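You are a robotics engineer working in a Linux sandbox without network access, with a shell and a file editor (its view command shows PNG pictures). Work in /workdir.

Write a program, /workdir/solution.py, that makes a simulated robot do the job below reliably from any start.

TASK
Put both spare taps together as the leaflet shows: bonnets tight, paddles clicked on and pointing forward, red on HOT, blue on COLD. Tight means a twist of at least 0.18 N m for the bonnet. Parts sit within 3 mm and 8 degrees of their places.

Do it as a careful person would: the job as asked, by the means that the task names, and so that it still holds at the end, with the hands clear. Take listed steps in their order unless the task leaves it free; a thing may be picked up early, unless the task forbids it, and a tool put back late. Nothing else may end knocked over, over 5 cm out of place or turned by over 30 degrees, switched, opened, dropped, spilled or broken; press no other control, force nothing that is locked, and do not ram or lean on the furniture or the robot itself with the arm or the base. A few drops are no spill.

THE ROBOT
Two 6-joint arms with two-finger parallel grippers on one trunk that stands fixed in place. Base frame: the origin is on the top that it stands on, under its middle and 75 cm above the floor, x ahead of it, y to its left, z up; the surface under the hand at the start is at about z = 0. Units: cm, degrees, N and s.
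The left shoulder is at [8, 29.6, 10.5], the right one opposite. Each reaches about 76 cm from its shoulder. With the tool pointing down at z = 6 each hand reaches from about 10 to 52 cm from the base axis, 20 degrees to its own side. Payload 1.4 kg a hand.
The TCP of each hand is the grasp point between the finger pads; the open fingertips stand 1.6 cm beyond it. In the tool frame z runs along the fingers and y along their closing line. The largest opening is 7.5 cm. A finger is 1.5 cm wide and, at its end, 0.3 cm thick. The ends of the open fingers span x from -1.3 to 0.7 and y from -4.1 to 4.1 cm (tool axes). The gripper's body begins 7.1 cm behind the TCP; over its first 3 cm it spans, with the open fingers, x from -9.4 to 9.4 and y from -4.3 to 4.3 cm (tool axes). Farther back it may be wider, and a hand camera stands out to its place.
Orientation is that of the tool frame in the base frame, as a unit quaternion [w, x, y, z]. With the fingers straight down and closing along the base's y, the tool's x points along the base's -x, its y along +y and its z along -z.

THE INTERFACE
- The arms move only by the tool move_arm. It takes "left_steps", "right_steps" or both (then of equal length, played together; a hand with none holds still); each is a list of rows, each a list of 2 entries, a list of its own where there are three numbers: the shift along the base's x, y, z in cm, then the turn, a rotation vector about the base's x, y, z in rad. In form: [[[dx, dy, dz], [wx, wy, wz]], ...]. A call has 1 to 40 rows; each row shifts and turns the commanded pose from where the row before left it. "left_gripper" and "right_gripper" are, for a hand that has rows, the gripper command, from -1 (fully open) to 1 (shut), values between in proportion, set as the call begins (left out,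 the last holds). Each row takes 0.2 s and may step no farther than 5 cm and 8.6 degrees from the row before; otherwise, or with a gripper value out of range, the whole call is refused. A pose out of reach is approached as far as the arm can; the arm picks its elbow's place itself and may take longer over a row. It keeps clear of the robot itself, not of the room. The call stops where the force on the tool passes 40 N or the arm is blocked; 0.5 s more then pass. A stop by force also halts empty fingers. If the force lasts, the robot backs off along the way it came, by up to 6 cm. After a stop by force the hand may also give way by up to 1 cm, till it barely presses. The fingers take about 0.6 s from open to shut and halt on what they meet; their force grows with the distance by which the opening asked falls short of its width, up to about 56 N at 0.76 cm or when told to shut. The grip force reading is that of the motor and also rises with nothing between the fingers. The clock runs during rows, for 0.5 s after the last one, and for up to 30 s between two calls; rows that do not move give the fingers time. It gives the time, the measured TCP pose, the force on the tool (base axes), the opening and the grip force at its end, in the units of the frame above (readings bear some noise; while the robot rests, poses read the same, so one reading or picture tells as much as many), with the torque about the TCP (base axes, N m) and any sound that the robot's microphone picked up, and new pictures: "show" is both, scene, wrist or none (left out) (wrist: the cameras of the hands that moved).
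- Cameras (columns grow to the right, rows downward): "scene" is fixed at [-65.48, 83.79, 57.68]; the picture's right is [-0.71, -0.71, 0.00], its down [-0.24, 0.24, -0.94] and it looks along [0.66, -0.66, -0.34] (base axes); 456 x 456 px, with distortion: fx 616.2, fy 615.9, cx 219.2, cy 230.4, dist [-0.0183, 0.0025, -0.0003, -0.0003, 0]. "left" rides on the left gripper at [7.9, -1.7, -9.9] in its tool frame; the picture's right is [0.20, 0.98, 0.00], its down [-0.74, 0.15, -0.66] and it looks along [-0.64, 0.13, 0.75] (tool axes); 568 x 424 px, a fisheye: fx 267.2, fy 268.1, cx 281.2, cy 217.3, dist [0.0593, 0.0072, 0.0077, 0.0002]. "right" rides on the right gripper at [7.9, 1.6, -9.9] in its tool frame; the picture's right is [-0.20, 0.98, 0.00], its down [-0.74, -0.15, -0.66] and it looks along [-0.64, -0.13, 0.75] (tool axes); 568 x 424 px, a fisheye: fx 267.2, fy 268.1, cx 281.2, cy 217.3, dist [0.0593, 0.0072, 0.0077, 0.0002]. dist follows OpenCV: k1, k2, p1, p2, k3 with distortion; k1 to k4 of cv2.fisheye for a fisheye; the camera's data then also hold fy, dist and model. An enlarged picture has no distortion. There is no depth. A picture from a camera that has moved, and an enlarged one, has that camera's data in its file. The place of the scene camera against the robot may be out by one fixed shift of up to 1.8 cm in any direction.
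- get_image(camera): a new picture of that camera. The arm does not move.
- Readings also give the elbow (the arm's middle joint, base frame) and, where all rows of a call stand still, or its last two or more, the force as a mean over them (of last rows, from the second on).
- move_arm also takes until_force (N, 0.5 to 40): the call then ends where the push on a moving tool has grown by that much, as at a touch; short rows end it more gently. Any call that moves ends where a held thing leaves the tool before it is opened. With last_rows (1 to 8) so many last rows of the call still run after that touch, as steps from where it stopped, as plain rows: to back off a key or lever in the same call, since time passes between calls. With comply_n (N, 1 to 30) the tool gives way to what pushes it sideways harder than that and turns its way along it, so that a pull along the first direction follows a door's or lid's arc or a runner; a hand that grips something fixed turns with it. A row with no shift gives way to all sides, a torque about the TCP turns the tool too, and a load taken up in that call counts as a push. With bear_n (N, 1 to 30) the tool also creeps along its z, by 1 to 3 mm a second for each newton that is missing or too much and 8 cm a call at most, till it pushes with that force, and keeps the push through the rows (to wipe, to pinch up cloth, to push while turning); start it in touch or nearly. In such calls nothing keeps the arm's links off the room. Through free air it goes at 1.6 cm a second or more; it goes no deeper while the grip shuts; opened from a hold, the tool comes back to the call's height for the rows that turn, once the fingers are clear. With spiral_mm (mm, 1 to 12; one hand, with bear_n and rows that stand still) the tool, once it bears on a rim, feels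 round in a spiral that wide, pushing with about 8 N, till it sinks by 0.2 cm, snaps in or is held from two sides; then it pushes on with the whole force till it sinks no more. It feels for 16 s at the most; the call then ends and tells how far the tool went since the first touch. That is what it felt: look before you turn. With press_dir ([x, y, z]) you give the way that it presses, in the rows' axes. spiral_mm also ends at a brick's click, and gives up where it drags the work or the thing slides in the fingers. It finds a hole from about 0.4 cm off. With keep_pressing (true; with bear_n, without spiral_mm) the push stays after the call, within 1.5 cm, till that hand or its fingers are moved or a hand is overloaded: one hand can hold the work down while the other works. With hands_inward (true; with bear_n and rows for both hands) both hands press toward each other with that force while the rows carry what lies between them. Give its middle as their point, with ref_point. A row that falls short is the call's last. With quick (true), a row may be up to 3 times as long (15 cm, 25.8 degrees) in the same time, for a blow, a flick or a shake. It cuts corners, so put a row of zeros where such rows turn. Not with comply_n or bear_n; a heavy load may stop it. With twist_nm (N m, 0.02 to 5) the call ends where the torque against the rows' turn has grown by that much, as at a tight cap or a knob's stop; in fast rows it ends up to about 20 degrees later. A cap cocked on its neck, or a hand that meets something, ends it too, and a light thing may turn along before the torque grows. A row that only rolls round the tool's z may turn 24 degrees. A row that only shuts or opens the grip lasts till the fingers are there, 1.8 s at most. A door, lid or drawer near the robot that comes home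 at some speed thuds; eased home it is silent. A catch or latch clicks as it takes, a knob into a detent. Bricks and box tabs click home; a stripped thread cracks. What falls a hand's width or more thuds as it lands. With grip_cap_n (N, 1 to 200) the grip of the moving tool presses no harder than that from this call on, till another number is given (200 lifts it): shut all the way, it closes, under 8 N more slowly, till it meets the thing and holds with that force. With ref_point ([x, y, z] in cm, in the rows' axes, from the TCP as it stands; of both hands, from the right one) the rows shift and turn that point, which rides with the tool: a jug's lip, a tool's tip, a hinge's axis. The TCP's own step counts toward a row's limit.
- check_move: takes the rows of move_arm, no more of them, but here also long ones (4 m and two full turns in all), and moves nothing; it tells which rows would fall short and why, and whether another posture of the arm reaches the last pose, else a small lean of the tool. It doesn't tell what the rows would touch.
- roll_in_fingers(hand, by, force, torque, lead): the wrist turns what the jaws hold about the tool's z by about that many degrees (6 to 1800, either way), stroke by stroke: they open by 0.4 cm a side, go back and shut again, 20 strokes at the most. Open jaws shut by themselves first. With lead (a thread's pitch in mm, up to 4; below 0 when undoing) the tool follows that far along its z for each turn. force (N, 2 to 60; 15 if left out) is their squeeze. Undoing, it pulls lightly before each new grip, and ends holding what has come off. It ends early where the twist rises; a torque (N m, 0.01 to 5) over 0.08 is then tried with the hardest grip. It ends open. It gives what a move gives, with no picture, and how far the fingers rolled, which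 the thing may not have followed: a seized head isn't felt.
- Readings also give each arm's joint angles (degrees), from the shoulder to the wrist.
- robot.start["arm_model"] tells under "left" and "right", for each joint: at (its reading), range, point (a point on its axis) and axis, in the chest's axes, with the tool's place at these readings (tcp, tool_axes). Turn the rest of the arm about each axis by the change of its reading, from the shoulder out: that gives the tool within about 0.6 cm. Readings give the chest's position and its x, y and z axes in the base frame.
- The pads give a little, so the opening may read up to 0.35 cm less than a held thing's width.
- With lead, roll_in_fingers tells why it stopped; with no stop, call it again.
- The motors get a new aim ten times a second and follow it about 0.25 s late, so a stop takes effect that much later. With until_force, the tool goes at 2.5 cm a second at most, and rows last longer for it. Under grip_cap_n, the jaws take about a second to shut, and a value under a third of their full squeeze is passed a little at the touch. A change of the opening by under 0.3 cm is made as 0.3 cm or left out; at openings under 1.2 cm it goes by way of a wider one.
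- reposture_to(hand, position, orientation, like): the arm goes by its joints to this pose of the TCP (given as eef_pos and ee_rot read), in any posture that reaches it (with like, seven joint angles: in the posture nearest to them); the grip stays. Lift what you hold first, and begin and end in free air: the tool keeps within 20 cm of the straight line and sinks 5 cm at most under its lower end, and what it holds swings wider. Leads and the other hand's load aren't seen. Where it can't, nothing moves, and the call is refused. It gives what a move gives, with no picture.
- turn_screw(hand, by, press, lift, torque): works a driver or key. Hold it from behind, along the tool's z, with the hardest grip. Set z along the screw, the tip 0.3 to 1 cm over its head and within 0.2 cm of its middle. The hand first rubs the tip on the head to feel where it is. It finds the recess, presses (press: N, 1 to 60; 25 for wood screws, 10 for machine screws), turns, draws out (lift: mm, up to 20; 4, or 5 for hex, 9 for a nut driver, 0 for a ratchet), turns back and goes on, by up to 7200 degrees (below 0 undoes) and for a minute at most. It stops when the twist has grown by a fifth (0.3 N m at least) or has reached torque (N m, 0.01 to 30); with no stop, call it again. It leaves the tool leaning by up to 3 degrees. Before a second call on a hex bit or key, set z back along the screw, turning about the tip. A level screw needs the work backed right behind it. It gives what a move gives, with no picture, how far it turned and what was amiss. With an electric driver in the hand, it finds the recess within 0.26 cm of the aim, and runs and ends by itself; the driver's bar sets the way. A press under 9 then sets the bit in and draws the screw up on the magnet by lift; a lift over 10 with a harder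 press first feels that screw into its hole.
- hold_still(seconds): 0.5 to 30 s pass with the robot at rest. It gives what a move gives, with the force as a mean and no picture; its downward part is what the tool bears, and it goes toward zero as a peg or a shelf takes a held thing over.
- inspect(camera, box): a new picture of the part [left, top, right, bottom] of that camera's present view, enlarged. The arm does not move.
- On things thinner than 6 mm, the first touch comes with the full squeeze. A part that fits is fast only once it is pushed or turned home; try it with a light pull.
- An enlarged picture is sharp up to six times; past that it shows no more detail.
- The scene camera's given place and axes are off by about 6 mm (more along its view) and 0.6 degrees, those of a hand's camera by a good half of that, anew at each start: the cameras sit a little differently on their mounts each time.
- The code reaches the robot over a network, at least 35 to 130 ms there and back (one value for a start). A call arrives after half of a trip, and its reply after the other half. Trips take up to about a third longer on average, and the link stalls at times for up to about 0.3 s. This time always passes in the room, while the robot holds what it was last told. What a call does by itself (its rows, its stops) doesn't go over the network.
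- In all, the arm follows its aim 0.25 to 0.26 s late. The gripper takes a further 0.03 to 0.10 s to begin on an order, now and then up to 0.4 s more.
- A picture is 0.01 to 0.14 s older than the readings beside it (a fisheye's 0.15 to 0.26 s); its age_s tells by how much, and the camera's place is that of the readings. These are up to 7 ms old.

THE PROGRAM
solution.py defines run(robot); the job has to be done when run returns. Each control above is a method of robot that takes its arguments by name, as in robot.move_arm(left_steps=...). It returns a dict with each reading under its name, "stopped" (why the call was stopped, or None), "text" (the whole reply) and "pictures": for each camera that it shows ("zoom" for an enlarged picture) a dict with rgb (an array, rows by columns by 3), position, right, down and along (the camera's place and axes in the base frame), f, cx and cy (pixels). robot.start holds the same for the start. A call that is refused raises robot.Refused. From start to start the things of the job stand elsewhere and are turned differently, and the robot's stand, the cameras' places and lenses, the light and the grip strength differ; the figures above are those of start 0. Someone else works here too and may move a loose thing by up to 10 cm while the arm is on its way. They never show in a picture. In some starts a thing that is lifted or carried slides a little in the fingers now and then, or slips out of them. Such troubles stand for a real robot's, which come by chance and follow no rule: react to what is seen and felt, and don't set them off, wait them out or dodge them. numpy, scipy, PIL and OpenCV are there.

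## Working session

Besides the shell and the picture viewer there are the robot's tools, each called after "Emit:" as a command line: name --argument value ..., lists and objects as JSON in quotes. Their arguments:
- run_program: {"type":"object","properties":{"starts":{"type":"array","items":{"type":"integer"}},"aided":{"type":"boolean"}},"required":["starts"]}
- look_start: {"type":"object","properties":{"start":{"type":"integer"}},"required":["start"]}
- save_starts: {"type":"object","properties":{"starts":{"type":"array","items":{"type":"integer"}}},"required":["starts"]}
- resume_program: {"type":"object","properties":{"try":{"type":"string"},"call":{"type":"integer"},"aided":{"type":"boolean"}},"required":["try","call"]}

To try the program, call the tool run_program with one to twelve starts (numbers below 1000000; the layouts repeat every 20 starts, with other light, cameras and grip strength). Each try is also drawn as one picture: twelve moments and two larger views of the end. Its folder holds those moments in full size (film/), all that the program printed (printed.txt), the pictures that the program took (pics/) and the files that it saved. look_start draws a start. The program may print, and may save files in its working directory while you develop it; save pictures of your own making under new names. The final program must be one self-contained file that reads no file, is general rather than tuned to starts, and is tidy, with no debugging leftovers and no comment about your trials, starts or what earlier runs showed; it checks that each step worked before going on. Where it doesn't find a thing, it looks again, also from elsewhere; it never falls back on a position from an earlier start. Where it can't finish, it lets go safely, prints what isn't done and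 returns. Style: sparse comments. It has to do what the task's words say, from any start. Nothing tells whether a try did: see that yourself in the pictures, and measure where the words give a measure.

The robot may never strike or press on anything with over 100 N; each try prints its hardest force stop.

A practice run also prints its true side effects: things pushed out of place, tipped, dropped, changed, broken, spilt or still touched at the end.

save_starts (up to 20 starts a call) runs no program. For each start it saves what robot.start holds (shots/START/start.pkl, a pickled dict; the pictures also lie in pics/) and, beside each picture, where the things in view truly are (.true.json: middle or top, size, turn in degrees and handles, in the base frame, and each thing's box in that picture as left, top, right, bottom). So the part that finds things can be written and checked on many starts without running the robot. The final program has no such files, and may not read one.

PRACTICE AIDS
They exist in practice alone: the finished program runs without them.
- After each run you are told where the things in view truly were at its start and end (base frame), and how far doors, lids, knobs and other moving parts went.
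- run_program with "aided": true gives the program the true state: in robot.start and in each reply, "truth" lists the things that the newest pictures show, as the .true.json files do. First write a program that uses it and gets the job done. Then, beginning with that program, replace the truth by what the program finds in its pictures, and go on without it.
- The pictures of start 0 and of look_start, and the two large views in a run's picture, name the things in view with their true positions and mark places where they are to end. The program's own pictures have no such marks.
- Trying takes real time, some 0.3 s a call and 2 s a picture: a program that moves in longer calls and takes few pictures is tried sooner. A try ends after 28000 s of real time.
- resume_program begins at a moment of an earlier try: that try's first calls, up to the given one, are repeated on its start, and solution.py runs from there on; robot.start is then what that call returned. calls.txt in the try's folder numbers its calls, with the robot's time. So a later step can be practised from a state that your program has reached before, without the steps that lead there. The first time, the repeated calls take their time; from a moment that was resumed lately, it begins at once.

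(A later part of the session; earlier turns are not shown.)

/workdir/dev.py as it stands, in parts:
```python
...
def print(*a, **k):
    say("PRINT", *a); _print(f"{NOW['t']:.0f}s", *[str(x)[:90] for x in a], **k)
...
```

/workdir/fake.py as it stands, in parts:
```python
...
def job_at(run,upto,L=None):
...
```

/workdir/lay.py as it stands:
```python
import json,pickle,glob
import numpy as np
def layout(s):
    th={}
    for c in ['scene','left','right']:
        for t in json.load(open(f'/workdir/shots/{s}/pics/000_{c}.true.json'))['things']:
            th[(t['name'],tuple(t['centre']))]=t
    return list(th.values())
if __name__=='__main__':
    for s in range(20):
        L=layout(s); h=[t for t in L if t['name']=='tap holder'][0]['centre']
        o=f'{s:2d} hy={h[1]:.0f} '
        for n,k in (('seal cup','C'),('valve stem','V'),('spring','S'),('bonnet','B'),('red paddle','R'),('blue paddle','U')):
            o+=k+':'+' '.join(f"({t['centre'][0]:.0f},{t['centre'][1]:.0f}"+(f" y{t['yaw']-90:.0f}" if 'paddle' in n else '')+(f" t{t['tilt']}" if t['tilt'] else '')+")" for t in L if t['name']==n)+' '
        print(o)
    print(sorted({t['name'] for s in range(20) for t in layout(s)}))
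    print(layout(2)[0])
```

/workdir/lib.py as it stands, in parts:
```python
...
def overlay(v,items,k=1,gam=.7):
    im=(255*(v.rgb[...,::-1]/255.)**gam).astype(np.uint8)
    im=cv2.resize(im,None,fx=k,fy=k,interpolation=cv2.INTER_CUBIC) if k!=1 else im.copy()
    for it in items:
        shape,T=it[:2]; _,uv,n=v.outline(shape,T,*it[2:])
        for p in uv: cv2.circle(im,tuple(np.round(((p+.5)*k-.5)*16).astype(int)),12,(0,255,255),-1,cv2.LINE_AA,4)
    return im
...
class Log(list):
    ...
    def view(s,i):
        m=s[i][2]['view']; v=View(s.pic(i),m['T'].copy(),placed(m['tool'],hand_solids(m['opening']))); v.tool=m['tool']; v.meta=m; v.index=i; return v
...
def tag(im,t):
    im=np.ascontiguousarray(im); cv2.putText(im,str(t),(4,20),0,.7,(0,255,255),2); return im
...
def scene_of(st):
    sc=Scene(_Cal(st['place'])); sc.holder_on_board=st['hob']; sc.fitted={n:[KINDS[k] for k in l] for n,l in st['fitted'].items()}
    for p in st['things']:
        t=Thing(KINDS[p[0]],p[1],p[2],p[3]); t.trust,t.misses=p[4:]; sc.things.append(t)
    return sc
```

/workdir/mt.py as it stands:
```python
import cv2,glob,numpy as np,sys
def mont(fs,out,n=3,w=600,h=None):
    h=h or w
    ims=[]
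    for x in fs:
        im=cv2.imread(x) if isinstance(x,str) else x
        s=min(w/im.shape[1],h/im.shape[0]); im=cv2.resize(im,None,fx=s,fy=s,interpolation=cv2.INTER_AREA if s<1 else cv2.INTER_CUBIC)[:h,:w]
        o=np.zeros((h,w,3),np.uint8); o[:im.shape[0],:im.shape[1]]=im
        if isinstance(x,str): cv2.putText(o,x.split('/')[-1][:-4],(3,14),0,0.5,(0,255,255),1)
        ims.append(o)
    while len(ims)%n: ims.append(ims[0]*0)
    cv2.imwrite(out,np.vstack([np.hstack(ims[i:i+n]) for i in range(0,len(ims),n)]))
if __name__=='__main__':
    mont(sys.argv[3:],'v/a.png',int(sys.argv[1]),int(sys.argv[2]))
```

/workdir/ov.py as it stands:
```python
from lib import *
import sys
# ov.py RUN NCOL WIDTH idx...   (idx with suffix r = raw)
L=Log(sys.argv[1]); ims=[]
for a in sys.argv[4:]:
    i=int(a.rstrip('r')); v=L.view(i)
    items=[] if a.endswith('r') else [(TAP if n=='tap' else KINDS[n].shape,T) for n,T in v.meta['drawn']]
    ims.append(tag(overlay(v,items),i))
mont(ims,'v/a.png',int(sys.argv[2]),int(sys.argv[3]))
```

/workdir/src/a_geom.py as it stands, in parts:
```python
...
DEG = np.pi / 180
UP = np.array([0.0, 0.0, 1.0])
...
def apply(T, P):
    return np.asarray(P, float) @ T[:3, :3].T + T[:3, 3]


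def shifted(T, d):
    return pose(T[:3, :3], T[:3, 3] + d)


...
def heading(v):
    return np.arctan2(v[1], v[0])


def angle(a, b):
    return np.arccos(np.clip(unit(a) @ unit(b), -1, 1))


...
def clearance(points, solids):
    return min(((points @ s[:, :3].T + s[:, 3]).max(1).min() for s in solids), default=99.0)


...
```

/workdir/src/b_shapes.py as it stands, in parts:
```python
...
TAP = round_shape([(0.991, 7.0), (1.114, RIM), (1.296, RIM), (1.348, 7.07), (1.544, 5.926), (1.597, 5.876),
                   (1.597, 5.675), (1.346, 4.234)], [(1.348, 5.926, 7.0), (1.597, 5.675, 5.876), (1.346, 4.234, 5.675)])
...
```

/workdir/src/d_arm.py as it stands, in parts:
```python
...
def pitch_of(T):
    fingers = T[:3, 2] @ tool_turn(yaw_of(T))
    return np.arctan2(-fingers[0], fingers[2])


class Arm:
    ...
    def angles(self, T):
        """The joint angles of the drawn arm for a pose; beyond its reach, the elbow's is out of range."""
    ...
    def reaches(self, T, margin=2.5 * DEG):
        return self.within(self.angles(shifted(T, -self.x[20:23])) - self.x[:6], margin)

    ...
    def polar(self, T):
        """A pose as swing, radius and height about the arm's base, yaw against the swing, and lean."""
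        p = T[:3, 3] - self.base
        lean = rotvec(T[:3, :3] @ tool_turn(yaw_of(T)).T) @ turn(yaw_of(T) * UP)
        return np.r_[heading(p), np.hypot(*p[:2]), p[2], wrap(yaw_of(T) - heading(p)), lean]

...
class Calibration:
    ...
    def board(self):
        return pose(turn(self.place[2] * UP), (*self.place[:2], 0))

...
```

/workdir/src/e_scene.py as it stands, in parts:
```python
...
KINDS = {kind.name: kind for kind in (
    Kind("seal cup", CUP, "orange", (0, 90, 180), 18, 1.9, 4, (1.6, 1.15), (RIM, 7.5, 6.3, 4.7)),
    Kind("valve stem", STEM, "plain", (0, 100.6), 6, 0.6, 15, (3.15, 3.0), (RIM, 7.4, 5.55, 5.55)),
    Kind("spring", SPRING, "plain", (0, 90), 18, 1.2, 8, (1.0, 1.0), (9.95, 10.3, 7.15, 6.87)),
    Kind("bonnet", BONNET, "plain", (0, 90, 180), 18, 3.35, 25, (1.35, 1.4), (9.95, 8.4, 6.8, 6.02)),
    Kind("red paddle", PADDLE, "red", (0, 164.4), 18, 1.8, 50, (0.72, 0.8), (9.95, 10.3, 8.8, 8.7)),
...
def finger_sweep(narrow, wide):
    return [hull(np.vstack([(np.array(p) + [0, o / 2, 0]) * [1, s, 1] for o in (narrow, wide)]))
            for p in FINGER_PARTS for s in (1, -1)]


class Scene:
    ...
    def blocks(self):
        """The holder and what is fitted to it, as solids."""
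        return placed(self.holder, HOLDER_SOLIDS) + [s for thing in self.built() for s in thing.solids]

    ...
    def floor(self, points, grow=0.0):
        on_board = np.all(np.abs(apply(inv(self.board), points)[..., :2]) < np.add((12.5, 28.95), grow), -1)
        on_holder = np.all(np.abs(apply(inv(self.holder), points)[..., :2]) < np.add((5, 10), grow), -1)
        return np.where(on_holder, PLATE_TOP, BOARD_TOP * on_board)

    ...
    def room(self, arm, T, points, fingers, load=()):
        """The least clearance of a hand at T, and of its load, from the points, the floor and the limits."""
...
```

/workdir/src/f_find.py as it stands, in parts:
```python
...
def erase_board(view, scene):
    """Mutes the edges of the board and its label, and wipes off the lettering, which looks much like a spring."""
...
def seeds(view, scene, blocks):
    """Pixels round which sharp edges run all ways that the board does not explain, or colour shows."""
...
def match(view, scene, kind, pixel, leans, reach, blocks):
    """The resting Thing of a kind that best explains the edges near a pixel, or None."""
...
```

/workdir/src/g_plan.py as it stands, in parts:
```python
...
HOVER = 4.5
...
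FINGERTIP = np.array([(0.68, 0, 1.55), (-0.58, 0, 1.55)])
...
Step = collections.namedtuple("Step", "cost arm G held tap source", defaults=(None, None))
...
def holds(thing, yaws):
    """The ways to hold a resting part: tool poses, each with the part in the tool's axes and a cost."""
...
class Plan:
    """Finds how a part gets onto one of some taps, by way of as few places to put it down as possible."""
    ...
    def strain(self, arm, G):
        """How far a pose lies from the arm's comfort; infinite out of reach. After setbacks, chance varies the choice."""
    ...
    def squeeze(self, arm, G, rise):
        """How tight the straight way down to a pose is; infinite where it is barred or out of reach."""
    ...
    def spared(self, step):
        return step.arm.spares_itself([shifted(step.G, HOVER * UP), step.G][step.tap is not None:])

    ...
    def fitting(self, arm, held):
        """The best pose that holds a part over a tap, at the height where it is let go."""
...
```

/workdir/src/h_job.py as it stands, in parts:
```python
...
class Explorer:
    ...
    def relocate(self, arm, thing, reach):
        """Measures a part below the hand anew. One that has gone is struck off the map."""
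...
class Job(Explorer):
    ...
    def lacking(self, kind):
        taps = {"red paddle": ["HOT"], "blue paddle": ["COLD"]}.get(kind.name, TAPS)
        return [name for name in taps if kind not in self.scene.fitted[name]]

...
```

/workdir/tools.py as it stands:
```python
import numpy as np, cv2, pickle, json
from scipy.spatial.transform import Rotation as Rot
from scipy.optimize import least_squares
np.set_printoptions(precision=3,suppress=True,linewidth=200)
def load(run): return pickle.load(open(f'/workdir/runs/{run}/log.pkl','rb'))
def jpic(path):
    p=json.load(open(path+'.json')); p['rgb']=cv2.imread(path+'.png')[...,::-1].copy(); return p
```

```bash
cd /workdir; for s in 201 206 214 218; do echo == $s; grep -v "  board\|  sight\|  tap\|  held" runs/019_start$s/trace.txt | cut -c1-190 | awk '/insist fit \[.red/{n++} n>=1' | head -32; done; cat t30.py
```

```text
== 201
[585 c585 946s] ==== insist fit ['red paddle']
[587 c587 946s]  choose right cost 6.2 G [ 24.01 -23.02   2.33] yaw -29 pitch 0  red paddle [ 26.02 -24.12   1.29] lean 0 yaw -29 sc 0.91
[592 c592 955s]   relocate 592 red paddle [ 26.02 -24.17   1.31] lean 0 yaw -28 sc 0.90 [0.07 0.07 0.19]
[594 c594 955s]  choose right cost 6.2 G [ 24.   -23.07   2.35] yaw -28 pitch 0  red paddle [ 26.02 -24.17   1.31] lean 0 yaw -28 sc 0.89
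[596 c596 960s]   relocate 596 red paddle [ 26.01 -24.07   1.32] lean 0 yaw -28 sc 0.87 [-0.05  0.97  0.16]
[597 c597 962s]   lower left 0.11 z 2.48 F [0.2, 0.5, 0.7]
[598 c598 964s]   close 1.70 51.30 F [-0.1, -0.6, 0.6]
[600 c600 966s]  put_down right cost 4.2 G [18.35  7.48  2.48] yaw 90 pitch 0 
[606 c606 979s]   lower left 0.22 z 2.55 F [0.1, 0.5, 1.3]
[608 c608 982s]  choose left cost 1.2 G [18.36  7.8   2.37] yaw -90 pitch -0  red paddle [18.36  9.84  1.33] lean 0 yaw 90 sc 1.00
[613 c613 996s]   relocate 613 red paddle [18.51  9.82  1.23] lean 1 yaw 90 sc 0.89 [ 0.21 -0.49 -0.64]
[613 c613 996s]  choose left cost 1.2 G [18.52  7.79  2.32] yaw -90 pitch 1  red paddle [18.51  9.82  1.23] lean 1 yaw 90 sc 0.88
[615 c615 999s]   relocate 615 red paddle [18.59  9.84  1.23] lean 1 yaw 90 sc 0.89 [0.72 0.21 0.02]
[616 c616 1001s]   lower left 0.06 z 2.33 F [0.2, -0.5, -0.1]
[617 c617 1003s]   close 1.68 51.20 F [0.0, 0.6, 1.5]
[619 c619 1005s]  insert left cost 0.9 G [28.03  6.81 10.7 ] yaw -0 pitch 0 HOT
[620 c620 1007s]   stop/heard: stopped in row 5 (left hand): the held thing left the tool; the comman None
[620 c620 1007s] PRINT stopped in row 5 (left hand): the held thing left the tool; trying again
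[620 c620 1007s]  recover
[622 c622 1010s]  search red paddle
[626 c626 1013s]   map spring [15.68 21.6   0.72] lean 0 yaw -0 sc 0.53 trust 24
[626 c626 1013s]   map blue paddle [29.74 31.55  0.93] lean 4 yaw 162 sc 0.76 trust 192
[626 c626 1013s]   map red paddle [17.71  8.18  1.24] lean 1 yaw 80 sc 0.80 trust 87
[626 c626 1013s]  choose left cost 4.3 G [17.36  6.15  2.24] yaw -100 pitch -1  red paddle [17.71  8.18  1.24] lean 1 yaw 80 sc 0.80
[630 c630 1019s]   relocate 630 red paddle [17.7   8.18  1.22] lean 5 yaw 78 sc 0.83 [-0.07 -0.85 -0.67]
[630 c630 1019s]  choose left cost 3.7 G [17.35  6.24  2.38] yaw -102 pitch 4  red paddle [17.7   8.18  1.22] lean 5 yaw 78 sc 0.70
[632 c632 1022s]   relocate 632 red paddle [17.61  8.18  1.2 ] lean 1 yaw 80 sc 0.77 [-0.88 -0.06 -0.21]
[633 c633 1024s]   lower left -0.09 z 2.19 F [-0.1, 0.0, 0.0]
[635 c635 1028s]   close 1.68 51.40 F [-0.4, 0.4, 0.0]
[637 c637 1030s]  insert left cost 1.4 G [28.06  6.82 10.58] yaw 0 pitch -1 HOT
[644 c644 1043s]   stop/heard: stopped in row 2 (left hand): the force on the tool changed by as much None
[645 c645 1044s]   lower left 0.19 z 10.62 F [1.3, -0.9, 0.3]
== 206
[472 c472 794s] ==== insist fit ['red paddle']
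[472 c472 794s] PRINT no way found to get the part onto a tap; trying again
[472 c472 794s]  recover
[473 c473 795s] PRINT no way found to get the part onto a tap; trying again
[473 c473 795s]  recover
[473 c473 795s]  search red paddle
[514 c514 865s]   map blue paddle [26.18 28.72  0.74] lean 1 yaw -90 sc 0.83 trust 491
[514 c514 865s]   map red paddle [ 19.83 -30.56   1.42] lean 1 yaw -179 sc 0.90 trust 721
[517 c517 874s]   on_tap 517 None
[517 c517 874s] PRINT no red paddle is to be had; trying again
[517 c517 874s]  recover
[517 c517 874s] PRINT no way found to get the part onto a tap; trying again
[517 c517 874s]  recover
[523 c523 874s]  choose right cost 12.8 G [ 22.07 -30.55   2.42] yaw 1 pitch -16  red paddle [ 19.83 -30.56   1.42] lean 1 yaw -179 sc 0.90
[528 c528 885s]   relocate 528 red paddle [ 19.76 -30.59   1.31] lean 0 yaw -180 sc 0.91 [ 0.09 -0.01 -0.09]
[534 c534 885s]  choose right cost 12.7 G [ 21.98 -30.58   2.34] yaw 0 pitch -15  red paddle [ 19.76 -30.59   1.31] lean 0 yaw -180 sc 0.91
[536 c536 891s]   relocate 536 red paddle [ 19.77 -30.59   1.3 ] lean 0 yaw -180 sc 0.94 [ 0.06 -0.02 -0.08]
[537 c537 893s]   lower left -0.02 z 2.32 F [0.3, 0.5, -0.6]
[538 c538 895s]   close 1.69 40.60 F [1.0, -0.1, 1.0]
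[540 c540 897s]  put_down right cost 7.9 G [ 28.51 -29.12   2.34] yaw 91 pitch -15 
[546 c546 909s]   stop/heard: stopped in row 3 (right hand): the force on the tool changed by as muc None
[546 c546 909s]   lower left 0.14 z 2.33 F [-0.6, 0.8, 1.5]
[548 c548 912s]  choose right cost 5.7 G [ 28.52 -29.12   2.37] yaw 90 pitch -0  red paddle [ 28.52 -31.17   1.33] lean 0 yaw -90 sc 1.00
[552 c552 918s]   relocate 552 red paddle [ 28.49 -31.26   1.27] lean 0 yaw -89 sc 0.96 [-0.03 -0.07 -0.05]
[552 c552 918s]  choose right cost 5.7 G [ 28.47 -29.21   2.32] yaw 91 pitch 0  red paddle [ 28.49 -31.26   1.27] lean 0 yaw -89 sc 0.94
[554 c554 925s]   relocate 554 red paddle [ 28.53 -31.24   1.26] lean 0 yaw -89 sc 0.95 [ 0.34  0.11 -0.13]
[555 c555 927s]   lower left -0.16 z 2.14 F [0.3, 1.0, 1.5]
[556 c556 929s]   close 1.69 49.60 F [-0.7, 1.1, 0.8]
[558 c558 931s]  insert right cost 4.6 G [28.28 -3.15 10.48] yaw 0 pitch 0 HOT
[565 c565 944s]   lower left 0.12 z 10.46 F [0.8, 0.8, 0.6]
[567 c567 947s]   stop/heard: stopped in row 5 (right hand): the force on the tool changed by as muc snap
[568 c568 948s]   stop/heard: stopped in row 4 (right hand): the force on the tool changed by as muc None
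== 214
[366 c366 628s] ==== insist fit ['red paddle']
[366 c366 628s]  choose right cost 1.8 G [ 33.23 -46.54   2.33] yaw 0 pitch 15  red paddle [ 31.36 -46.55   1.29] lean 0 yaw -180 sc 0.90
[370 c370 632s]   relocate 370 red paddle [ 31.37 -46.43   1.59] lean 159 yaw 180 sc 0.79 [-0.74  0.04  1.28]
[370 c370 632s] PRINT no way found to get the part onto a tap; trying again
[370 c370 632s]  recover
[371 c371 656s] PRINT no way found to get the part onto a tap; trying again
[371 c371 656s]  recover
[372 c372 673s]  search red paddle
[422 c422 756s]   map blue paddle [17.38  9.17  0.73] lean 0 yaw 3 sc 0.89 trust 631
[422 c422 756s]   map red paddle [ 31.41 -46.45   1.32] lean 0 yaw -180 sc 0.87 trust 658
[425 c425 765s]   on_tap 425 None
[425 c425 765s] PRINT no red paddle is to be had; trying again
[425 c425 765s]  recover
[425 c425 765s]  choose right cost 3.6 G [ 33.28 -46.45   2.37] yaw 0 pitch 15  red paddle [ 31.41 -46.45   1.32] lean 0 yaw -180 sc 0.87
[429 c429 771s]   relocate 429 red paddle [ 31.42 -46.46   1.34] lean 1 yaw 180 sc 0.94 [-1.97 -0.07  1.95]
[429 c429 771s]  choose right cost 5.6 G [ 33.31 -46.46   2.34] yaw -0 pitch 14  red paddle [ 31.42 -46.46   1.34] lean 1 yaw 180 sc 0.82
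[431 c431 775s]   relocate 431 red paddle [ 31.41 -46.41   1.36] lean 1 yaw 180 sc 0.93 [-0.08  0.48  0.22]
[432 c432 776s]   lower left 0.08 z 2.45 F [-0.5, -1.0, 0.6]
[433 c433 779s]   close 1.67 54.00 F [0.2, -0.6, 0.4]
[435 c435 780s]  insert right cost 0.8 G [ 27.93 -18.06  10.71] yaw 0 pitch 15 HOT
[442 c442 792s]   stop/heard: stopped in row 2 (right hand): the force on the tool changed by as muc None
[443 c443 793s]   lower left 0.19 z 10.71 F [0.0, 0.2, 0.2]
[445 c445 796s]   stop/heard: stopped in row 4 (right hand): the force on the tool changed by as muc snap
[446 c446 797s]   stop/heard: stopped in row 4 (right hand): the force on the tool changed by as muc pop
[449 c449 800s]   on_tap 449 (array([ 0.04, -0.05,  8.85]), 0.93, 'lean', 3, 'yaw', -0.3)
[449 c449 800s] ==== insist fit ['blue paddle']
[449 c449 800s]  choose right cost 2.6 G [15.35  9.05  1.79] yaw -177 pitch 0  blue paddle [17.38  9.17  0.73] lean 0 yaw 3 sc 0.89
[454 c454 811s]   relocate 454 blue paddle [17.33  9.18  1.04] lean 2 yaw 3 sc 0.86 [0.57 0.01 1.2 ]
[454 c454 811s]  choose right cost 2.6 G [15.31  9.08  2.14] yaw -177 pitch 2  blue paddle [17.33  9.18  1.04] lean 2 yaw 3 sc 0.89
[456 c456 815s]   relocate 456 blue paddle [17.3   9.1   0.95] lean 2 yaw 3 sc 0.86 [-0.29 -0.77 -0.85]
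[457 c457 817s]   lower left -0.04 z 2.01 F [0.4, 0.2, -0.3]
[458 c458 819s]   close 1.68 53.80 F [0.1, 0.4, 2.4]
== 218
[568 c568 863s] ==== insist fit ['red paddle']
[568 c568 863s]  choose left cost 4.3 G [ 33.37 -12.27   2.26] yaw -1 pitch 15  red paddle [ 31.49 -12.24   1.24] lean 0 yaw 179 sc 0.86
[572 c572 867s]   relocate 572 red paddle [ 31.48 -12.15   1.31] lean 1 yaw 180 sc 0.96 [-1.13  0.23 -0.96]
[572 c572 867s]  choose left cost 4.3 G [ 33.38 -12.17   2.3 ] yaw -0 pitch 14  red paddle [ 31.48 -12.15   1.31] lean 1 yaw 180 sc 0.68
[574 c574 871s]   relocate 574 red paddle [ 31.44 -12.2    1.35] lean 1 yaw 179 sc 0.94 [-0.44 -0.47  0.41]
[575 c575 872s]   lower left 0.02 z 2.41 F [0.8, -1.4, -0.1]
[576 c576 874s]   close 1.67 53.20 F [-1.2, 1.7, -0.1]
[578 c578 876s]  insert left cost 0.8 G [28.57 16.33 10.67] yaw -1 pitch 15 HOT
[584 c584 886s]   stop/heard: stopped in row 2 (left hand): the force on the tool changed by as much None
[585 c585 887s]   stop/heard: stopped in row 1 (left hand): the force on the tool changed by as much None
[585 c585 887s]   lower left 0.92 z 11.43 F [0.5, 0.9, -0.5]
[588 c588 908s]   stop/heard: stopped in row 6 (left hand): the force on the tool changed by as much snap
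[589 c589 910s]   stop/heard: stopped in row 5 (left hand): the force on the tool changed by as much None
[592 c592 913s]   on_tap 592 (array([ 0.  , -0.1 ,  8.75]), 0.94, 'lean', 0, 'yaw', 1.2)
[592 c592 913s] ==== insist fit ['blue paddle']
[592 c592 913s]  choose left cost 8.0 G [32.4  39.51  2.55] yaw 70 pitch 9  blue paddle [33.18 41.73  1.33] lean 6 yaw 71 sc 0.75
[596 c596 921s]   relocate 596 blue paddle [33.12 41.9   0.96] lean 6 yaw 69 sc 0.77 [-0.6   1.77 -3.75]
[596 c596 921s] PRINT no way found to get the part onto a tap; trying again
[596 c596 921s]  recover
[597 c597 924s] PRINT no way found to get the part onto a tap; trying again
[597 c597 924s]  recover
[598 c598 926s]  search blue paddle
[615 c615 959s]   map blue paddle [33.12 41.9   0.96] lean 6 yaw 69 sc 0.75 trust 282
[615 c615 959s]   map blue paddle [24.42  5.96  2.  ] lean 164 yaw -104 sc 0.56 trust 16
[615 c615 959s] PRINT no way found to get the part onto a tap; trying again
[615 c615 959s]  recover
[615 c615 959s] PRINT no way found to get the part onto a tap; trying again
[615 c615 959s]  recover
[615 c615 959s]  search blue paddle
[661 c661 1038s]   map blue paddle [24.42  5.96  2.  ] lean 164 yaw -104 sc 0.56 trust 16
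[661 c661 1038s]   map blue paddle [33.17 41.85  1.34] lean 2 yaw 73 sc 0.69 trust 507
[667 c667 1050s]   on_tap 667 None
from fake import *
import time
job=job_at('017_start117',489); job.arms[0].held=None; job.scene.fitted['COLD']=list(KINDS.values())[:4]
K=KINDS['bonnet']; th=[t for t in job.scene.things if t.kind is K]
for t in job.scene.things: print(t.kind.name,t.middle,angle(t.T[:3,2],UP)/DEG,heading(t.T[:3,2])/DEG,t.score)
t=th[0]; P=Plan(job.scene,job.arms,K,['HOT'],t); print(len(P.spots))
for a in job.arms:
  for G,held,cost in holds(t,[]):
    own=clearance(apply(held.T,K.skin),finger_sweep(K.width+.05,K.gape))
    if P.strain(a,G)==np.inf: continue
    rs=list(P.rests(a,held)); ok=[(c,P.squeeze(a,g,HOVER),round(angle(r.T[:3,2],UP)/DEG)) for c,g,r in rs if c<np.inf][:200]
    print(a.name,'yaw %.0f pitch %.0f'%(yaw_of(G)/DEG,pitch_of(G)/DEG),'axis',held.T[:3,2],'strain %.1f own %.2f squeeze %.1f'%(P.strain(a,G),own,P.squeeze(a,G,HOVER)),len(rs),{l for c,s,l in ok},{l for c,s,l in ok if s<np.inf})
```

```bash
cd /workdir; for s in 201 202 204 206 212 214 218; do python3 - <<E
from lib import *
L=Log('019_start$s')
for i,(n,k,r) in enumerate(L):
    if n=='move_arm' and k.get('until_force') in (20,30,10):
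        h='left' if 'left_steps' in k else 'right'; p=L[i-1][2]
        j=i-1
        while h+'_eef_pos' not in L[j][2]: j-=1
        print($s,i,k['until_force'],r.get('heard'),'dz %.2f'%(r[h+'_eef_pos'][2]-L[j][2][h+'_eef_pos'][2]),r[h+'_contact_force'],str(r['stopped'])[:17])
E
done; grep -h "on_tap.*8\.[6-9]" runs/019_start*/trace.txt | cut -c1-150; rm -f v/a.png; python3 ov.py 019_start214 3 500 369 370 446 2>&1 | tail -1;  python3 ov.py 019_start214 3 500 369 370 449
```

```text
201 647 20 snap dz -0.26 [-1.4, -0.1, 0.7] stopped in row 5 
201 648 10 None dz 0.03 [1.1, -0.9, 0.9] stopped in row 4 
202 492 20 snap dz -0.83 [1.6, -1.1, 6.5] stopped in row 7 
202 493 10 None dz 0.11 [2.5, 1.2, 1.8] stopped in row 5 
202 536 20 snap dz -0.18 [0.5, -0.2, 3.6] stopped in row 5 
202 537 10 None dz 0.02 [0.6, -0.4, 2.0] stopped in row 3 
204 503 20 snap dz -0.31 [-0.3, -2.6, 0.6] stopped in row 6 
204 504 10 pop dz 0.17 [1.9, 0.8, 4.1] stopped in row 4 
204 547 20 snap dz -0.15 [1.1, -0.8, 14.7] stopped in row 6 
204 548 10 None dz 0.13 [0.7, -0.3, 1.2] stopped in row 6 
206 567 20 snap dz -0.24 [-0.6, -1.5, 0.5] stopped in row 5 
206 568 10 None dz 0.04 [2.5, 1.5, 3.1] stopped in row 4 
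212 488 20 snap dz -0.13 [-1.6, -0.5, 0.7] stopped in row 5 
212 489 10 None dz 0.05 [1.3, 0.4, 0.0] stopped in row 4 
212 533 20 snap dz -0.21 [-2.2, -1.7, 2.7] stopped in row 5 
212 534 10 pop dz 0.16 [1.7, 1.0, 4.4] stopped in row 4 
214 445 20 snap dz -0.23 [-1.2, -0.1, 4.1] stopped in row 4 
214 446 10 pop dz 0.16 [0.4, 0.6, 0.6] stopped in row 4 
214 468 20 snap dz -0.16 [-1.4, -0.7, 3.7] stopped in row 5 
214 469 10 pop dz 0.12 [-0.2, 0.5, 2.8] stopped in row 4 
218 588 20 snap dz -0.21 [-2.7, 1.3, 13.8] stopped in row 6 
218 589 10 None dz 0.09 [0.1, 0.1, -0.4] stopped in row 5 
[651 c651 1051s]   on_tap 651 (array([ 0.02, -0.01,  8.66]), 0.92, 'lean', 1, 'yaw', -0.0)
[496 c496 808s]   on_tap 496 (array([-0.12,  0.13,  8.68]), 0.88, 'lean', 0, 'yaw', 0.5)
[540 c540 887s]   on_tap 540 (array([0.04, 0.08, 8.77]), 0.73, 'lean', 2, 'yaw', -0.3)
[507 c507 822s]   on_tap 507 (array([0.07, 0.04, 8.83]), 0.88, 'lean', 4, 'yaw', -0.3)
[551 c551 916s]   on_tap 551 (array([ 0.02, -0.04,  8.62]), 0.84, 'lean', 2, 'yaw', -0.9)
[571 c571 951s]   on_tap 571 (array([-0.02,  0.02,  8.75]), 0.81, 'lean', 1, 'yaw', -0.6)
[492 c492 833s]   on_tap 492 (array([ 0.04, -0.03,  8.66]), 0.88, 'lean', 1, 'yaw', -0.1)
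[537 c537 910s]   on_tap 537 (array([0.04, 0.07, 8.79]), 0.9, 'lean', 3, 'yaw', -0.1)
[449 c449 800s]   on_tap 449 (array([ 0.04, -0.05,  8.85]), 0.93, 'lean', 3, 'yaw', -0.3)
[472 c472 844s]   on_tap 472 (array([0.07, 0.05, 8.81]), 0.87, 'lean', 3, 'yaw', -0.4)
[592 c592 913s]   on_tap 592 (array([ 0.  , -0.1 ,  8.75]), 0.94, 'lean', 0, 'yaw', 1.2)
KeyError: 'view'
```

```bash
cd /workdir; rm -f v/a.png; python3 - <<'E'
from lib import *
ims=[]
for run,idx in (('019_start214',(369,370)),('019_start218',(595,596)),('019_start206',(440,)),('019_start202',(322,326)),('019_start212',())):
    L=Log(run)
    for i in idx:
        v=L.view(i); ims.append(tag(overlay(v,[(TAP if n=='tap' else KINDS[n].shape,T) for n,T in v.meta['drawn']]),i))
        if run.endswith('202'): print([(t['centre'],t['tilt']) for t in L[i][2]['truth'] if t['name']=='spring'])
mont(ims,'v/a.png',4,450)
E
grep -B8 -A14 "spring is not where" runs/019_start212/trace.txt | cut -c1-170
```

```text
[([28.3, -2.8, 7.7], 0), ([28.2, -13.0, 7.7], 0)]
[([28.3, -2.8, 7.7], 0), ([28.2, -13.0, 7.7], 0)]
[265 c265 350s]   board 265 left True 0.90 153 moved mm/deg [2.01 1.41 0.95] [0.13 0.61 0.3 ]
[266 c266 350s]   sight 266 
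[267 c267 350s]   held 267 True 0.62 open 1.18 mid [0.13 0.02 1.57] moved [-0.85  0.06 -0.38] [-0.13 -3.96  0.07]
[268 c268 358s]   lower left -0.02 z 2.30 F [0.1, -0.2, 0.2]
[270 c270 361s]  choose right cost 1.8 G [18.54 -0.34  2.65] yaw 67 pitch -0  spring [18.54 -0.34  1.22] lean 0 yaw -60 sc 1.00
[274 c274 373s]   board 274 right True 0.91 160 moved mm/deg [ 0.37 -0.95  0.96] [0.25 0.17 0.15]
[275 c275 373s]   sight 275 spring 0.72; spring 0.26
[276 c276 373s]   relocate 276 None None
[276 c276 373s] PRINT the spring is not where it was; trying again
[276 c276 373s]  recover
[277 c277 376s]  search spring
[277 c277 376s]  choose right cost 3.0 G [17.94  0.75  2.59] yaw 54 pitch -0  spring [17.94  0.75  1.16] lean 0 yaw -0 sc 0.72
[279 c279 379s]   board 279 right True 0.93 158 moved mm/deg [ 0.09 -0.48  0.51] [ 0.34  0.03 -0.09]
[280 c280 379s]   sight 280 spring 0.70
[281 c281 379s]   relocate 281 spring [17.97  0.76  1.14] lean 0 yaw 0 sc 0.72 [ 0.38  0.66 -0.18]
[281 c281 379s]  choose right cost 2.8 G [17.97  0.76  2.57] yaw 24 pitch -0  spring [17.97  0.76  1.14] lean 0 yaw 0 sc 0.70
[283 c283 383s]   board 283 right True 0.93 192 moved mm/deg [ 0.63 -0.16  0.94] [ 0.24  0.04 -0.26]
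[285 c285 384s]   relocate 285 spring [17.79  0.76  1.15] lean 0 yaw -0 sc 0.63 [-1.78  0.02  0.1 ]
[286 c286 386s]   lower left 0.03 z 2.61 F [-0.7, -0.4, 0.0]
[287 c287 389s]   close 1.12 18.00 F [-0.5, -1.0, 0.7]
[288 c288 389s]   held 288 True 0.73 open 1.12 mid [-0.14 -0.02  1.46] moved [-2.48 -0.15 -0.02] [-0.04 -0.02  0.08]
[289 c289 391s]  insert right cost 2.4 G [ 28.21 -18.34   9.33] yaw 13 pitch -0 COLD
[291 c291 396s]   board 291 right True 0.94 169 moved mm/deg [ 0.27  0.63 -0.35] [ 0.01 -0.1  -0.11]
```

View /workdir/v/a.png

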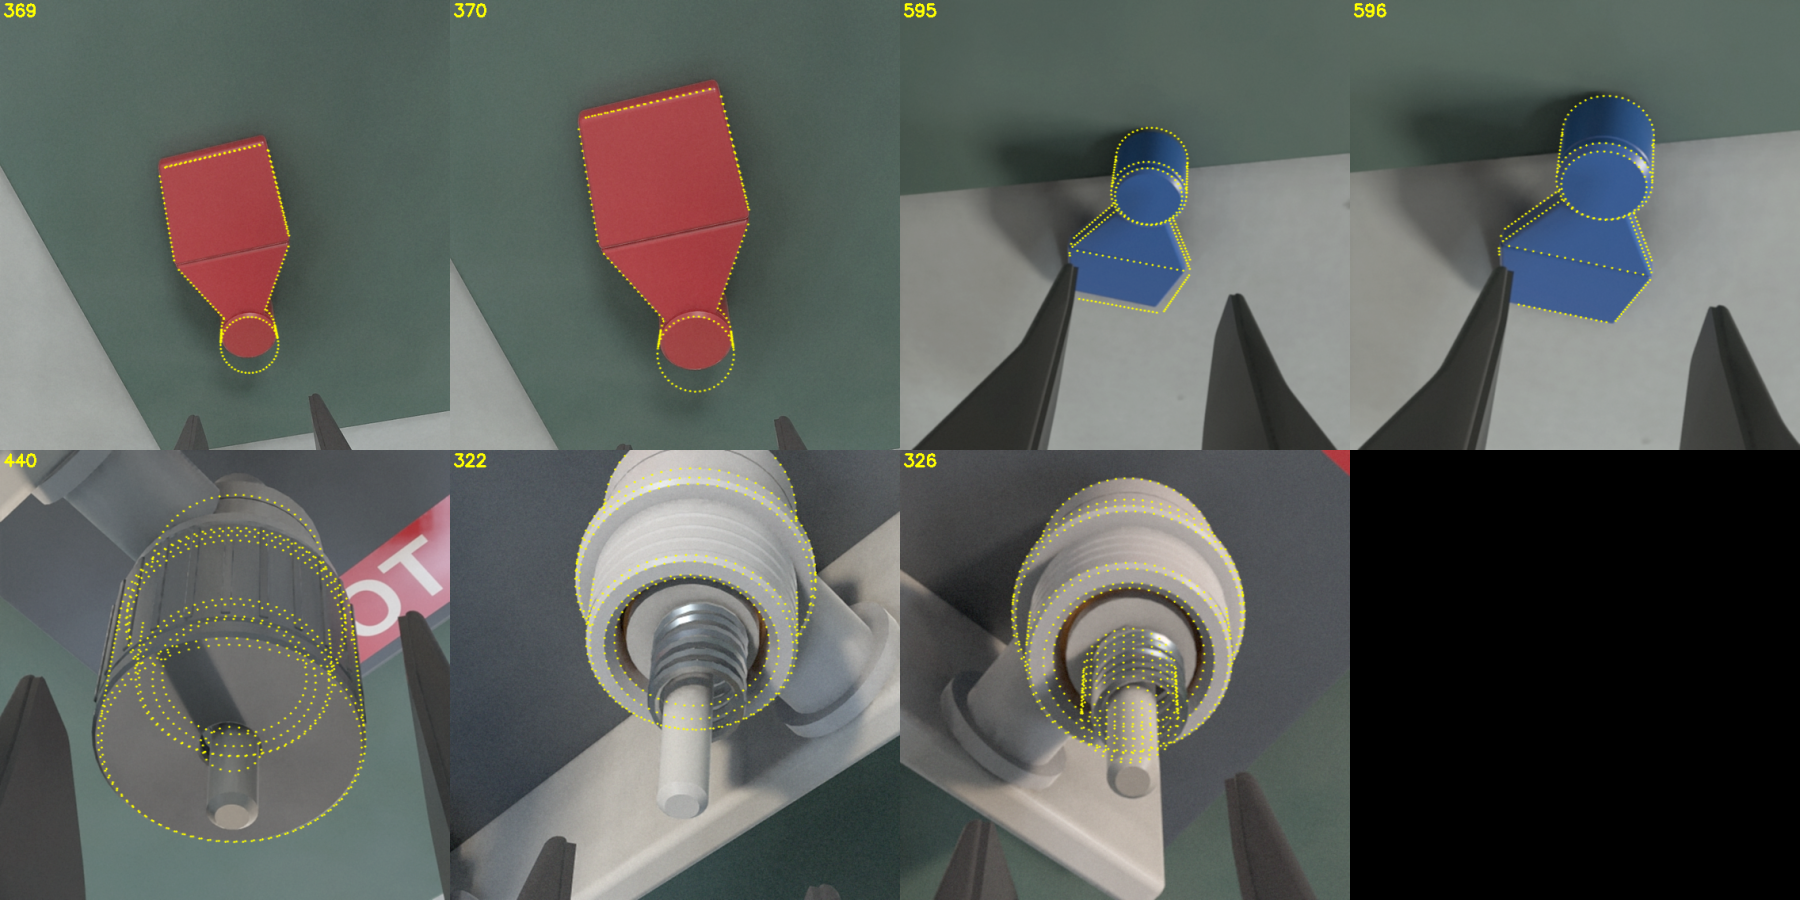

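```bash
cd /workdir; cat > t35.py <<'E'
from fake import *
import time,sys
run,idx,name=sys.argv[1],int(sys.argv[2]),sys.argv[3]+' paddle'
job=job_at(run,idx)
for a in job.arms: a.held=None
K=KINDS[name]; th=[t for t in job.scene.things if t.kind is K]
for t in job.scene.things: print(t.kind.name,t.middle,round(angle(t.T[:3,2],UP)/DEG),round(heading(t.T[:3,0])/DEG),round(t.score,2))
t=max(th,key=lambda t:t.trust); P=Plan(job.scene,job.arms,K,job.lacking(K),t); print(len(P.spots),job.lacking(K),'hub',t.T[:3,3],job.scene.board[:2,3])
for a in job.arms:
  for G,held,cost in holds(t,[]):
    own=clearance(apply(held.T,K.skin),finger_sweep(K.width+.05,K.gape))
    c=a.polar(G)
    if c[1]>50: continue
    tips=apply(G,np.vstack([FINGERTIP+[0,y*K.gape/2,0] for y in (1,-1)]))
    f=P.fitting(a,held)
    print(a.name,'r %.0f roll %.0f pitch %.0f'%(c[1],c[3]/DEG,pitch_of(G)/DEG),'strain %.1f own %.2f squeeze %.1f'%(P.strain(a,G),own,P.squeeze(a,G,HOVER)),'tips %.2f'%(tips[:,2]-job.scene.floor(tips)).min(),'hover',a.reaches(shifted(G,HOVER*UP)),'room %.2f'%job.scene.room(a,G,P.points,P.fingers),'spares',P.strain(a,G)<99 and P.spared(Step(0,a,G,held)),'fit',f and round(f.cost,1), 'q',a.angles(G)/DEG)
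E
python3 t35.py 019_start201 700 blue; python3 t35.py 019_start206 480 red;python3 t35.py 019_start206 600 blue; python3 t35.py 019_start218 600 blue
```

```text
spring [15.68 21.6   0.72] 0 0 0.53
blue paddle [29.45 31.64  0.85] 4 161 0.85
22 ['COLD'] hub [31.41 30.93  0.12] [28.34  1.81]
left r 25 roll -21 pitch 3 strain 0.2 own 0.04 squeeze inf tips -0.00 hover True room -1.33 spares True fit None q [ -1.55   8.54 119.64  50.34  86.12 -20.11]
left r 25 roll -21 pitch 18 strain 0.2 own 0.04 squeeze inf tips -0.12 hover True room 0.42 spares True fit 2.7 q [ -5.31  -4.48 132.97  36.4   80.13 -22.2 ]
left r 26 roll -21 pitch -12 strain 0.2 own 0.04 squeeze inf tips -0.06 hover True room -5.83 spares True fit None q [  1.21  22.   106.3   64.34  90.74 -17.73]
left r 25 roll -21 pitch 33 strain 0.2 own 0.04 squeeze inf tips -0.14 hover True room 0.46 spares True fit None q [-10.4  -16.64 146.22  22.24  72.36 -23.7 ]
left r 26 roll -21 pitch -28 strain 0.2 own 0.04 squeeze inf tips -0.08 hover False room -9.54 spares True fit None q [  3.35  36.61  92.13  79.37  94.52 -15.  ]
left r 25 roll -22 pitch 49 strain 0.2 own 0.04 squeeze inf tips -0.08 hover True room 0.43 spares True fit None q [-17.58 -27.51 160.35   5.57  61.72 -23.92]
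left r 26 roll 159 pitch -3 strain inf own 0.04 squeeze inf tips 0.01 hover False room 0.43 spares False fit None q [ -9.48  -7.87 137.18  49.77  85.95 151.94]
left r 26 roll 159 pitch 12 strain inf own 0.04 squeeze inf tips -0.13 hover False room -1.92 spares False fit None q [ -4.67   4.52 123.83  64.15  92.02 156.53]
left r 25 roll 159 pitch -18 strain inf own -0.01 squeeze inf tips -0.01 hover False room 0.43 spares False fit 5.6 q [-15.75 -18.56 150.19  35.25  77.58 147.49]
left r 26 roll 159 pitch 27 strain inf own 0.04 squeeze inf tips -0.24 hover False room -3.68 spares False fit None q [ -1.07  17.8  110.3   78.67  96.27 160.97]
left r 25 roll 159 pitch -34 strain inf own -0.18 squeeze inf tips 0.05 hover False room 0.34 spares False fit None q [-23.91 -26.02 163.61  17.94  65.84 143.67]
left r 26 roll 160 pitch 43 strain inf own 0.03 squeeze inf tips -0.25 hover False room -5.83 spares False fit None q [  1.73  32.47  95.81  94.27  99.31 165.43]
red paddle [ 19.83 -30.56   1.42] 1 -179 0.9
blue paddle [26.18 28.72  0.74] 1 -90 0.83
20 ['HOT'] hub [ 21.86 -30.53   0.56] [28.54 -8.17]
right r 16 roll 2 pitch -1 strain 0.5 own 0.04 squeeze inf tips 0.35 hover True room 0.06 spares False fit 1.5 q [ -1.79  -9.48 136.99  53.52  89.54  -2.3 ]
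right r 16 roll 2 pitch 14 strain 0.6 own 0.04 squeeze inf tips 0.24 hover True room 0.04 spares False fit 1.6 q [ -2.47 -26.92 147.32  45.65  88.8   -2.76]
right r 16 roll 2 pitch -16 strain 0.5 own 0.04 squeeze inf tips 0.25 hover True room 0.07 spares True fit None q [ -1.36   6.5  126.77  62.75  90.03  -1.92]
right r 16 roll 2 pitch 29 strain 0.6 own 0.04 squeeze inf tips 0.20 hover True room 0.04 spares False fit None q [ -3.66 -46.85 157.4   40.55  87.55  -3.4 ]
right r 16 roll 2 pitch -32 strain 0.5 own 0.04 squeeze inf tips 0.25 hover True room -1.07 spares True fit None q [ -1.05  22.44 116.3   73.27  90.4   -1.58]
right r 15 roll 3 pitch 45 strain 0.6 own 0.04 squeeze inf tips 0.25 hover True room 0.02 spares False fit None q [ -6.4  -73.46 167.01  41.7   84.77  -4.54]
right r 16 roll -178 pitch 1 strain inf own 0.04 squeeze inf tips 0.35 hover False room 0.08 spares False fit None q [ -3.42 -32.65 150.63  63.07  89.57 176.08]
right r 16 roll -178 pitch 16 strain inf own 0.04 squeeze inf tips 0.16 hover False room 0.10 spares False fit None q [ -2.34 -14.67 140.24  70.44  90.3  177.13]
right r 16 roll -178 pitch -14 strain inf own -0.01 squeeze inf tips 0.33 hover False room 0.07 spares False fit None q [ -5.53 -53.53 160.56  59.11  88.06 174.27]
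right r 16 roll -178 pitch 31 strain inf own 0.04 squeeze inf tips 0.07 hover False room 0.11 spares False fit None q [ -1.71   1.69 129.86  79.46  90.71 177.85]
right r 16 roll -178 pitch -30 strain inf own -0.18 squeeze inf tips 0.38 hover False room 0.01 spares False fit None q [-11.77 -82.01 169.59  63.08  83.48 169.58]
right r 17 roll -178 pitch 47 strain inf own 0.03 squeeze inf tips 0.07 hover False room 0.13 spares False fit None q [ -1.28  17.99 119.1   89.92  90.96 178.42]
spring [11.29 40.98  0.6 ] 90 0 0.35
blue paddle [26.   28.78  0.51] 2 -91 0.84
22 ['COLD'] hub [26.03 30.85 -0.26] [28.54 -8.17]
left r 20 roll 87 pitch 2 strain 0.8 own 0.04 squeeze inf tips 0.03 hover True room 2.00 spares True fit None q [-13.34  -9.42 138.5   50.3   91.49  75.9 ]
left r 20 roll 87 pitch 17 strain 0.8 own 0.04 squeeze inf tips -0.09 hover True room 2.00 spares True fit None q [ -0.29 -11.37 138.94  51.86 106.59  88.91]
left r 20 roll 86 pitch -13 strain 0.8 own 0.04 squeeze inf tips -0.04 hover True room 2.00 spares True fit None q [-24.43  -2.18 136.29  51.45  77.79  64.19]
left r 20 roll 88 pitch 32 strain 0.8 own 0.04 squeeze inf tips -0.11 hover True room 2.00 spares True fit None q [ 12.8   -7.05 137.46  56.67 120.88 104.07]
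left r 20 roll 86 pitch -29 strain 0.7 own 0.04 squeeze inf tips -0.06 hover True room 0.88 spares True fit None q [-33.21   9.59 132.22  55.48  65.84  52.24]
left r 20 roll 89 pitch 48 strain inf own 0.04 squeeze inf tips -0.05 hover False room 0.13 spares False fit None q [ 24.6    4.05 133.67  65.97 132.58 123.31]
left r 20 roll -94 pitch -2 strain 0.8 own 0.04 squeeze inf tips 0.04 hover True room 2.00 spares True fit None q [ 10.83  -9.68 139.3   50.41  91.62 -79.92]
left r 20 roll -94 pitch 13 strain 0.8 own 0.04 squeeze inf tips -0.12 hover True room 2.00 spares True fit None q [ -2.29 -10.94 138.72  52.69  76.61 -93.13]
left r 20 roll -93 pitch -17 strain 0.8 own -0.01 squeeze inf tips 0.01 hover True room 2.00 spares True fit 6.7 q [ 22.19  -2.86 138.05  50.8  105.51 -67.71]
left r 20 roll -95 pitch 28 strain 0.8 own 0.04 squeeze inf tips -0.22 hover True room 2.00 spares True fit None q [ -15.18   -6.07  136.27   58.01   62.71 -107.99]
left r 20 roll -93 pitch -33 strain 0.8 own -0.18 squeeze inf tips 0.08 hover True room -0.10 spares True fit None q [ 31.26   8.91 134.79  54.09 117.78 -54.99]
left r 20 roll -95 pitch 44 strain inf own 0.03 squeeze inf tips -0.23 hover False room 1.14 spares False fit None q [ -26.61    5.02  131.69   67.34   51.48 -125.98]
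blue paddle [33.12 41.9   0.96] 6 69 0.75
22 ['COLD'] hub [32.35 39.93  0.34] [28.81 11.31]
left r 28 roll -132 pitch 6 strain inf own 0.04 squeeze inf tips 0.06 hover False room 0.07 spares False fit 1.0 q [ -16.26    4.92  122.78   56.49   85.94 -127.38]
left r 28 roll -132 pitch 21 strain inf own 0.04 squeeze inf tips -0.04 hover False room 0.15 spares False fit 1.1 q [ -23.4    14.26  112.03   69.15   75.92 -136.18]
left r 28 roll -132 pitch -9 strain inf own 0.04 squeeze inf tips 0.06 hover False room 0.11 spares False fit None q [  -7.86   -1.24  132.35   45.16   98.49 -119.22]
left r 29 roll -132 pitch 36 strain inf own 0.04 squeeze inf tips -0.05 hover False room 0.10 spares False fit None q [ -29.04   25.76  100.43   83.15   68.54 -145.46]
left r 28 roll -131 pitch -25 strain 2.8 own 0.04 squeeze inf tips 0.03 hover True room 0.10 spares True fit None q [   1.63   -3.    140.92   33.99  113.99 -111.31]
left r 29 roll -133 pitch 52 strain inf own 0.04 squeeze inf tips 0.03 hover False room 0.08 spares False fit None q [ -33.51   39.48   87.52   99.2    63.38 -155.63]
left r 28 roll 48 pitch -6 strain 0.4 own 0.04 squeeze inf tips 0.10 hover True room -0.32 spares True fit None q [-28.25  17.82 109.13  58.    86.9   40.64]
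left r 28 roll 49 pitch 9 strain 0.4 own 0.04 squeeze inf tips 0.01 hover True room 0.11 spares True fit None q [-22.42   7.52 119.64  47.09  97.28  46.12]
left r 28 roll 48 pitch -21 strain 0.4 own -0.01 squeeze inf tips 0.08 hover True room -1.22 spares True fit None q [-32.61  29.47  98.06  69.92  78.53  34.76]
left r 28 roll 49 pitch 24 strain 0.4 own 0.04 squeeze inf tips -0.12 hover True room -0.03 spares True fit None q [-15.06  -0.69 129.42  37.08 109.87  51.24]
left r 28 roll 48 pitch -37 strain 0.4 own -0.18 squeeze inf tips 0.16 hover False room -1.48 spares True fit None q [-35.91  42.85  85.84  83.7   71.55  27.96]
left r 28 roll 49 pitch 40 strain 0.4 own 0.03 squeeze inf tips -0.15 hover True room -0.07 spares True fit None q [ -5.81  -5.96 138.83  26.91 125.56  56.3 ]
```

```bash
cd /workdir; cat > t36.py <<'E'
from lib import *
np.set_printoptions(precision=2,suppress=True,linewidth=200)
L=Log('019_start214'); v=L.view(369); sc=scene_of(v.meta['state']); K=KINDS['red paddle']
erase_board(v,sc); blocks=sc.blocks(); ims=[]
for px in seeds(v,sc,blocks)[:4]:
    for leans in (K.leans[:1],K.leans[1:]):
        t=match(v,sc,K,px,leans,K.radius+.2,blocks)
        print(px,leans,t and (t.middle,t.score,t.evidence))
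        if t: ims.append(overlay(v,[(K.shape,t.T)]))
t=[t for t in sc.things if t.kind is K][0]; print(t.middle,t.score); r=relocate(v,sc,t,.5); print(r.middle,r.score,r.evidence); ims=ims[:2]+[overlay(v,[(K.shape,r.T)])]
v=L.view(431); ims.append(overlay(v,[(K.shape,v.meta['drawn'][0][1])]))
mont(ims,'v/a.png',4,480)
E
rm -f v/a.png; timeout 300 python3 t36.py
```

```text
[331.79 394.57] [0.] (array([ 31.47, -46.43,   1.48]), np.float64(0.6305134527405879), np.float64(44.95012328441463))
[331.79 394.57] [2.87] (array([ 31.44, -46.44,   1.46]), np.float64(0.7719828409606544), np.float64(52.449580575452266))
[238.27 323.06] [0.] (array([ 31.37, -46.44,   1.37]), np.float64(0.9321869845370613), np.float64(108.03395786102344))
[238.27 323.06] [2.87] (array([ 31.41, -46.44,   1.22]), np.float64(0.7447660449239372), np.float64(52.05967278351451))
[341.2  301.18] [0.] (array([ 31.28, -46.43,   1.44]), np.float64(0.8848728739662993), np.float64(96.00482904532726))
[341.2  301.18] [2.87] (array([ 31.41, -46.44,   1.22]), np.float64(0.7443815016655241), np.float64(52.00160675149413))
[319.52 209.  ] [0.] None
[319.52 209.  ] [2.87] (array([ 31.33, -46.44,   0.96]), np.float64(0.6930246883998079), np.float64(43.07462919477176))
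[ 31.36 -46.55   1.29] 0.8963056306387127
[ 31.37 -46.44   1.37] 0.9321514295102786 108.02674019058655
```

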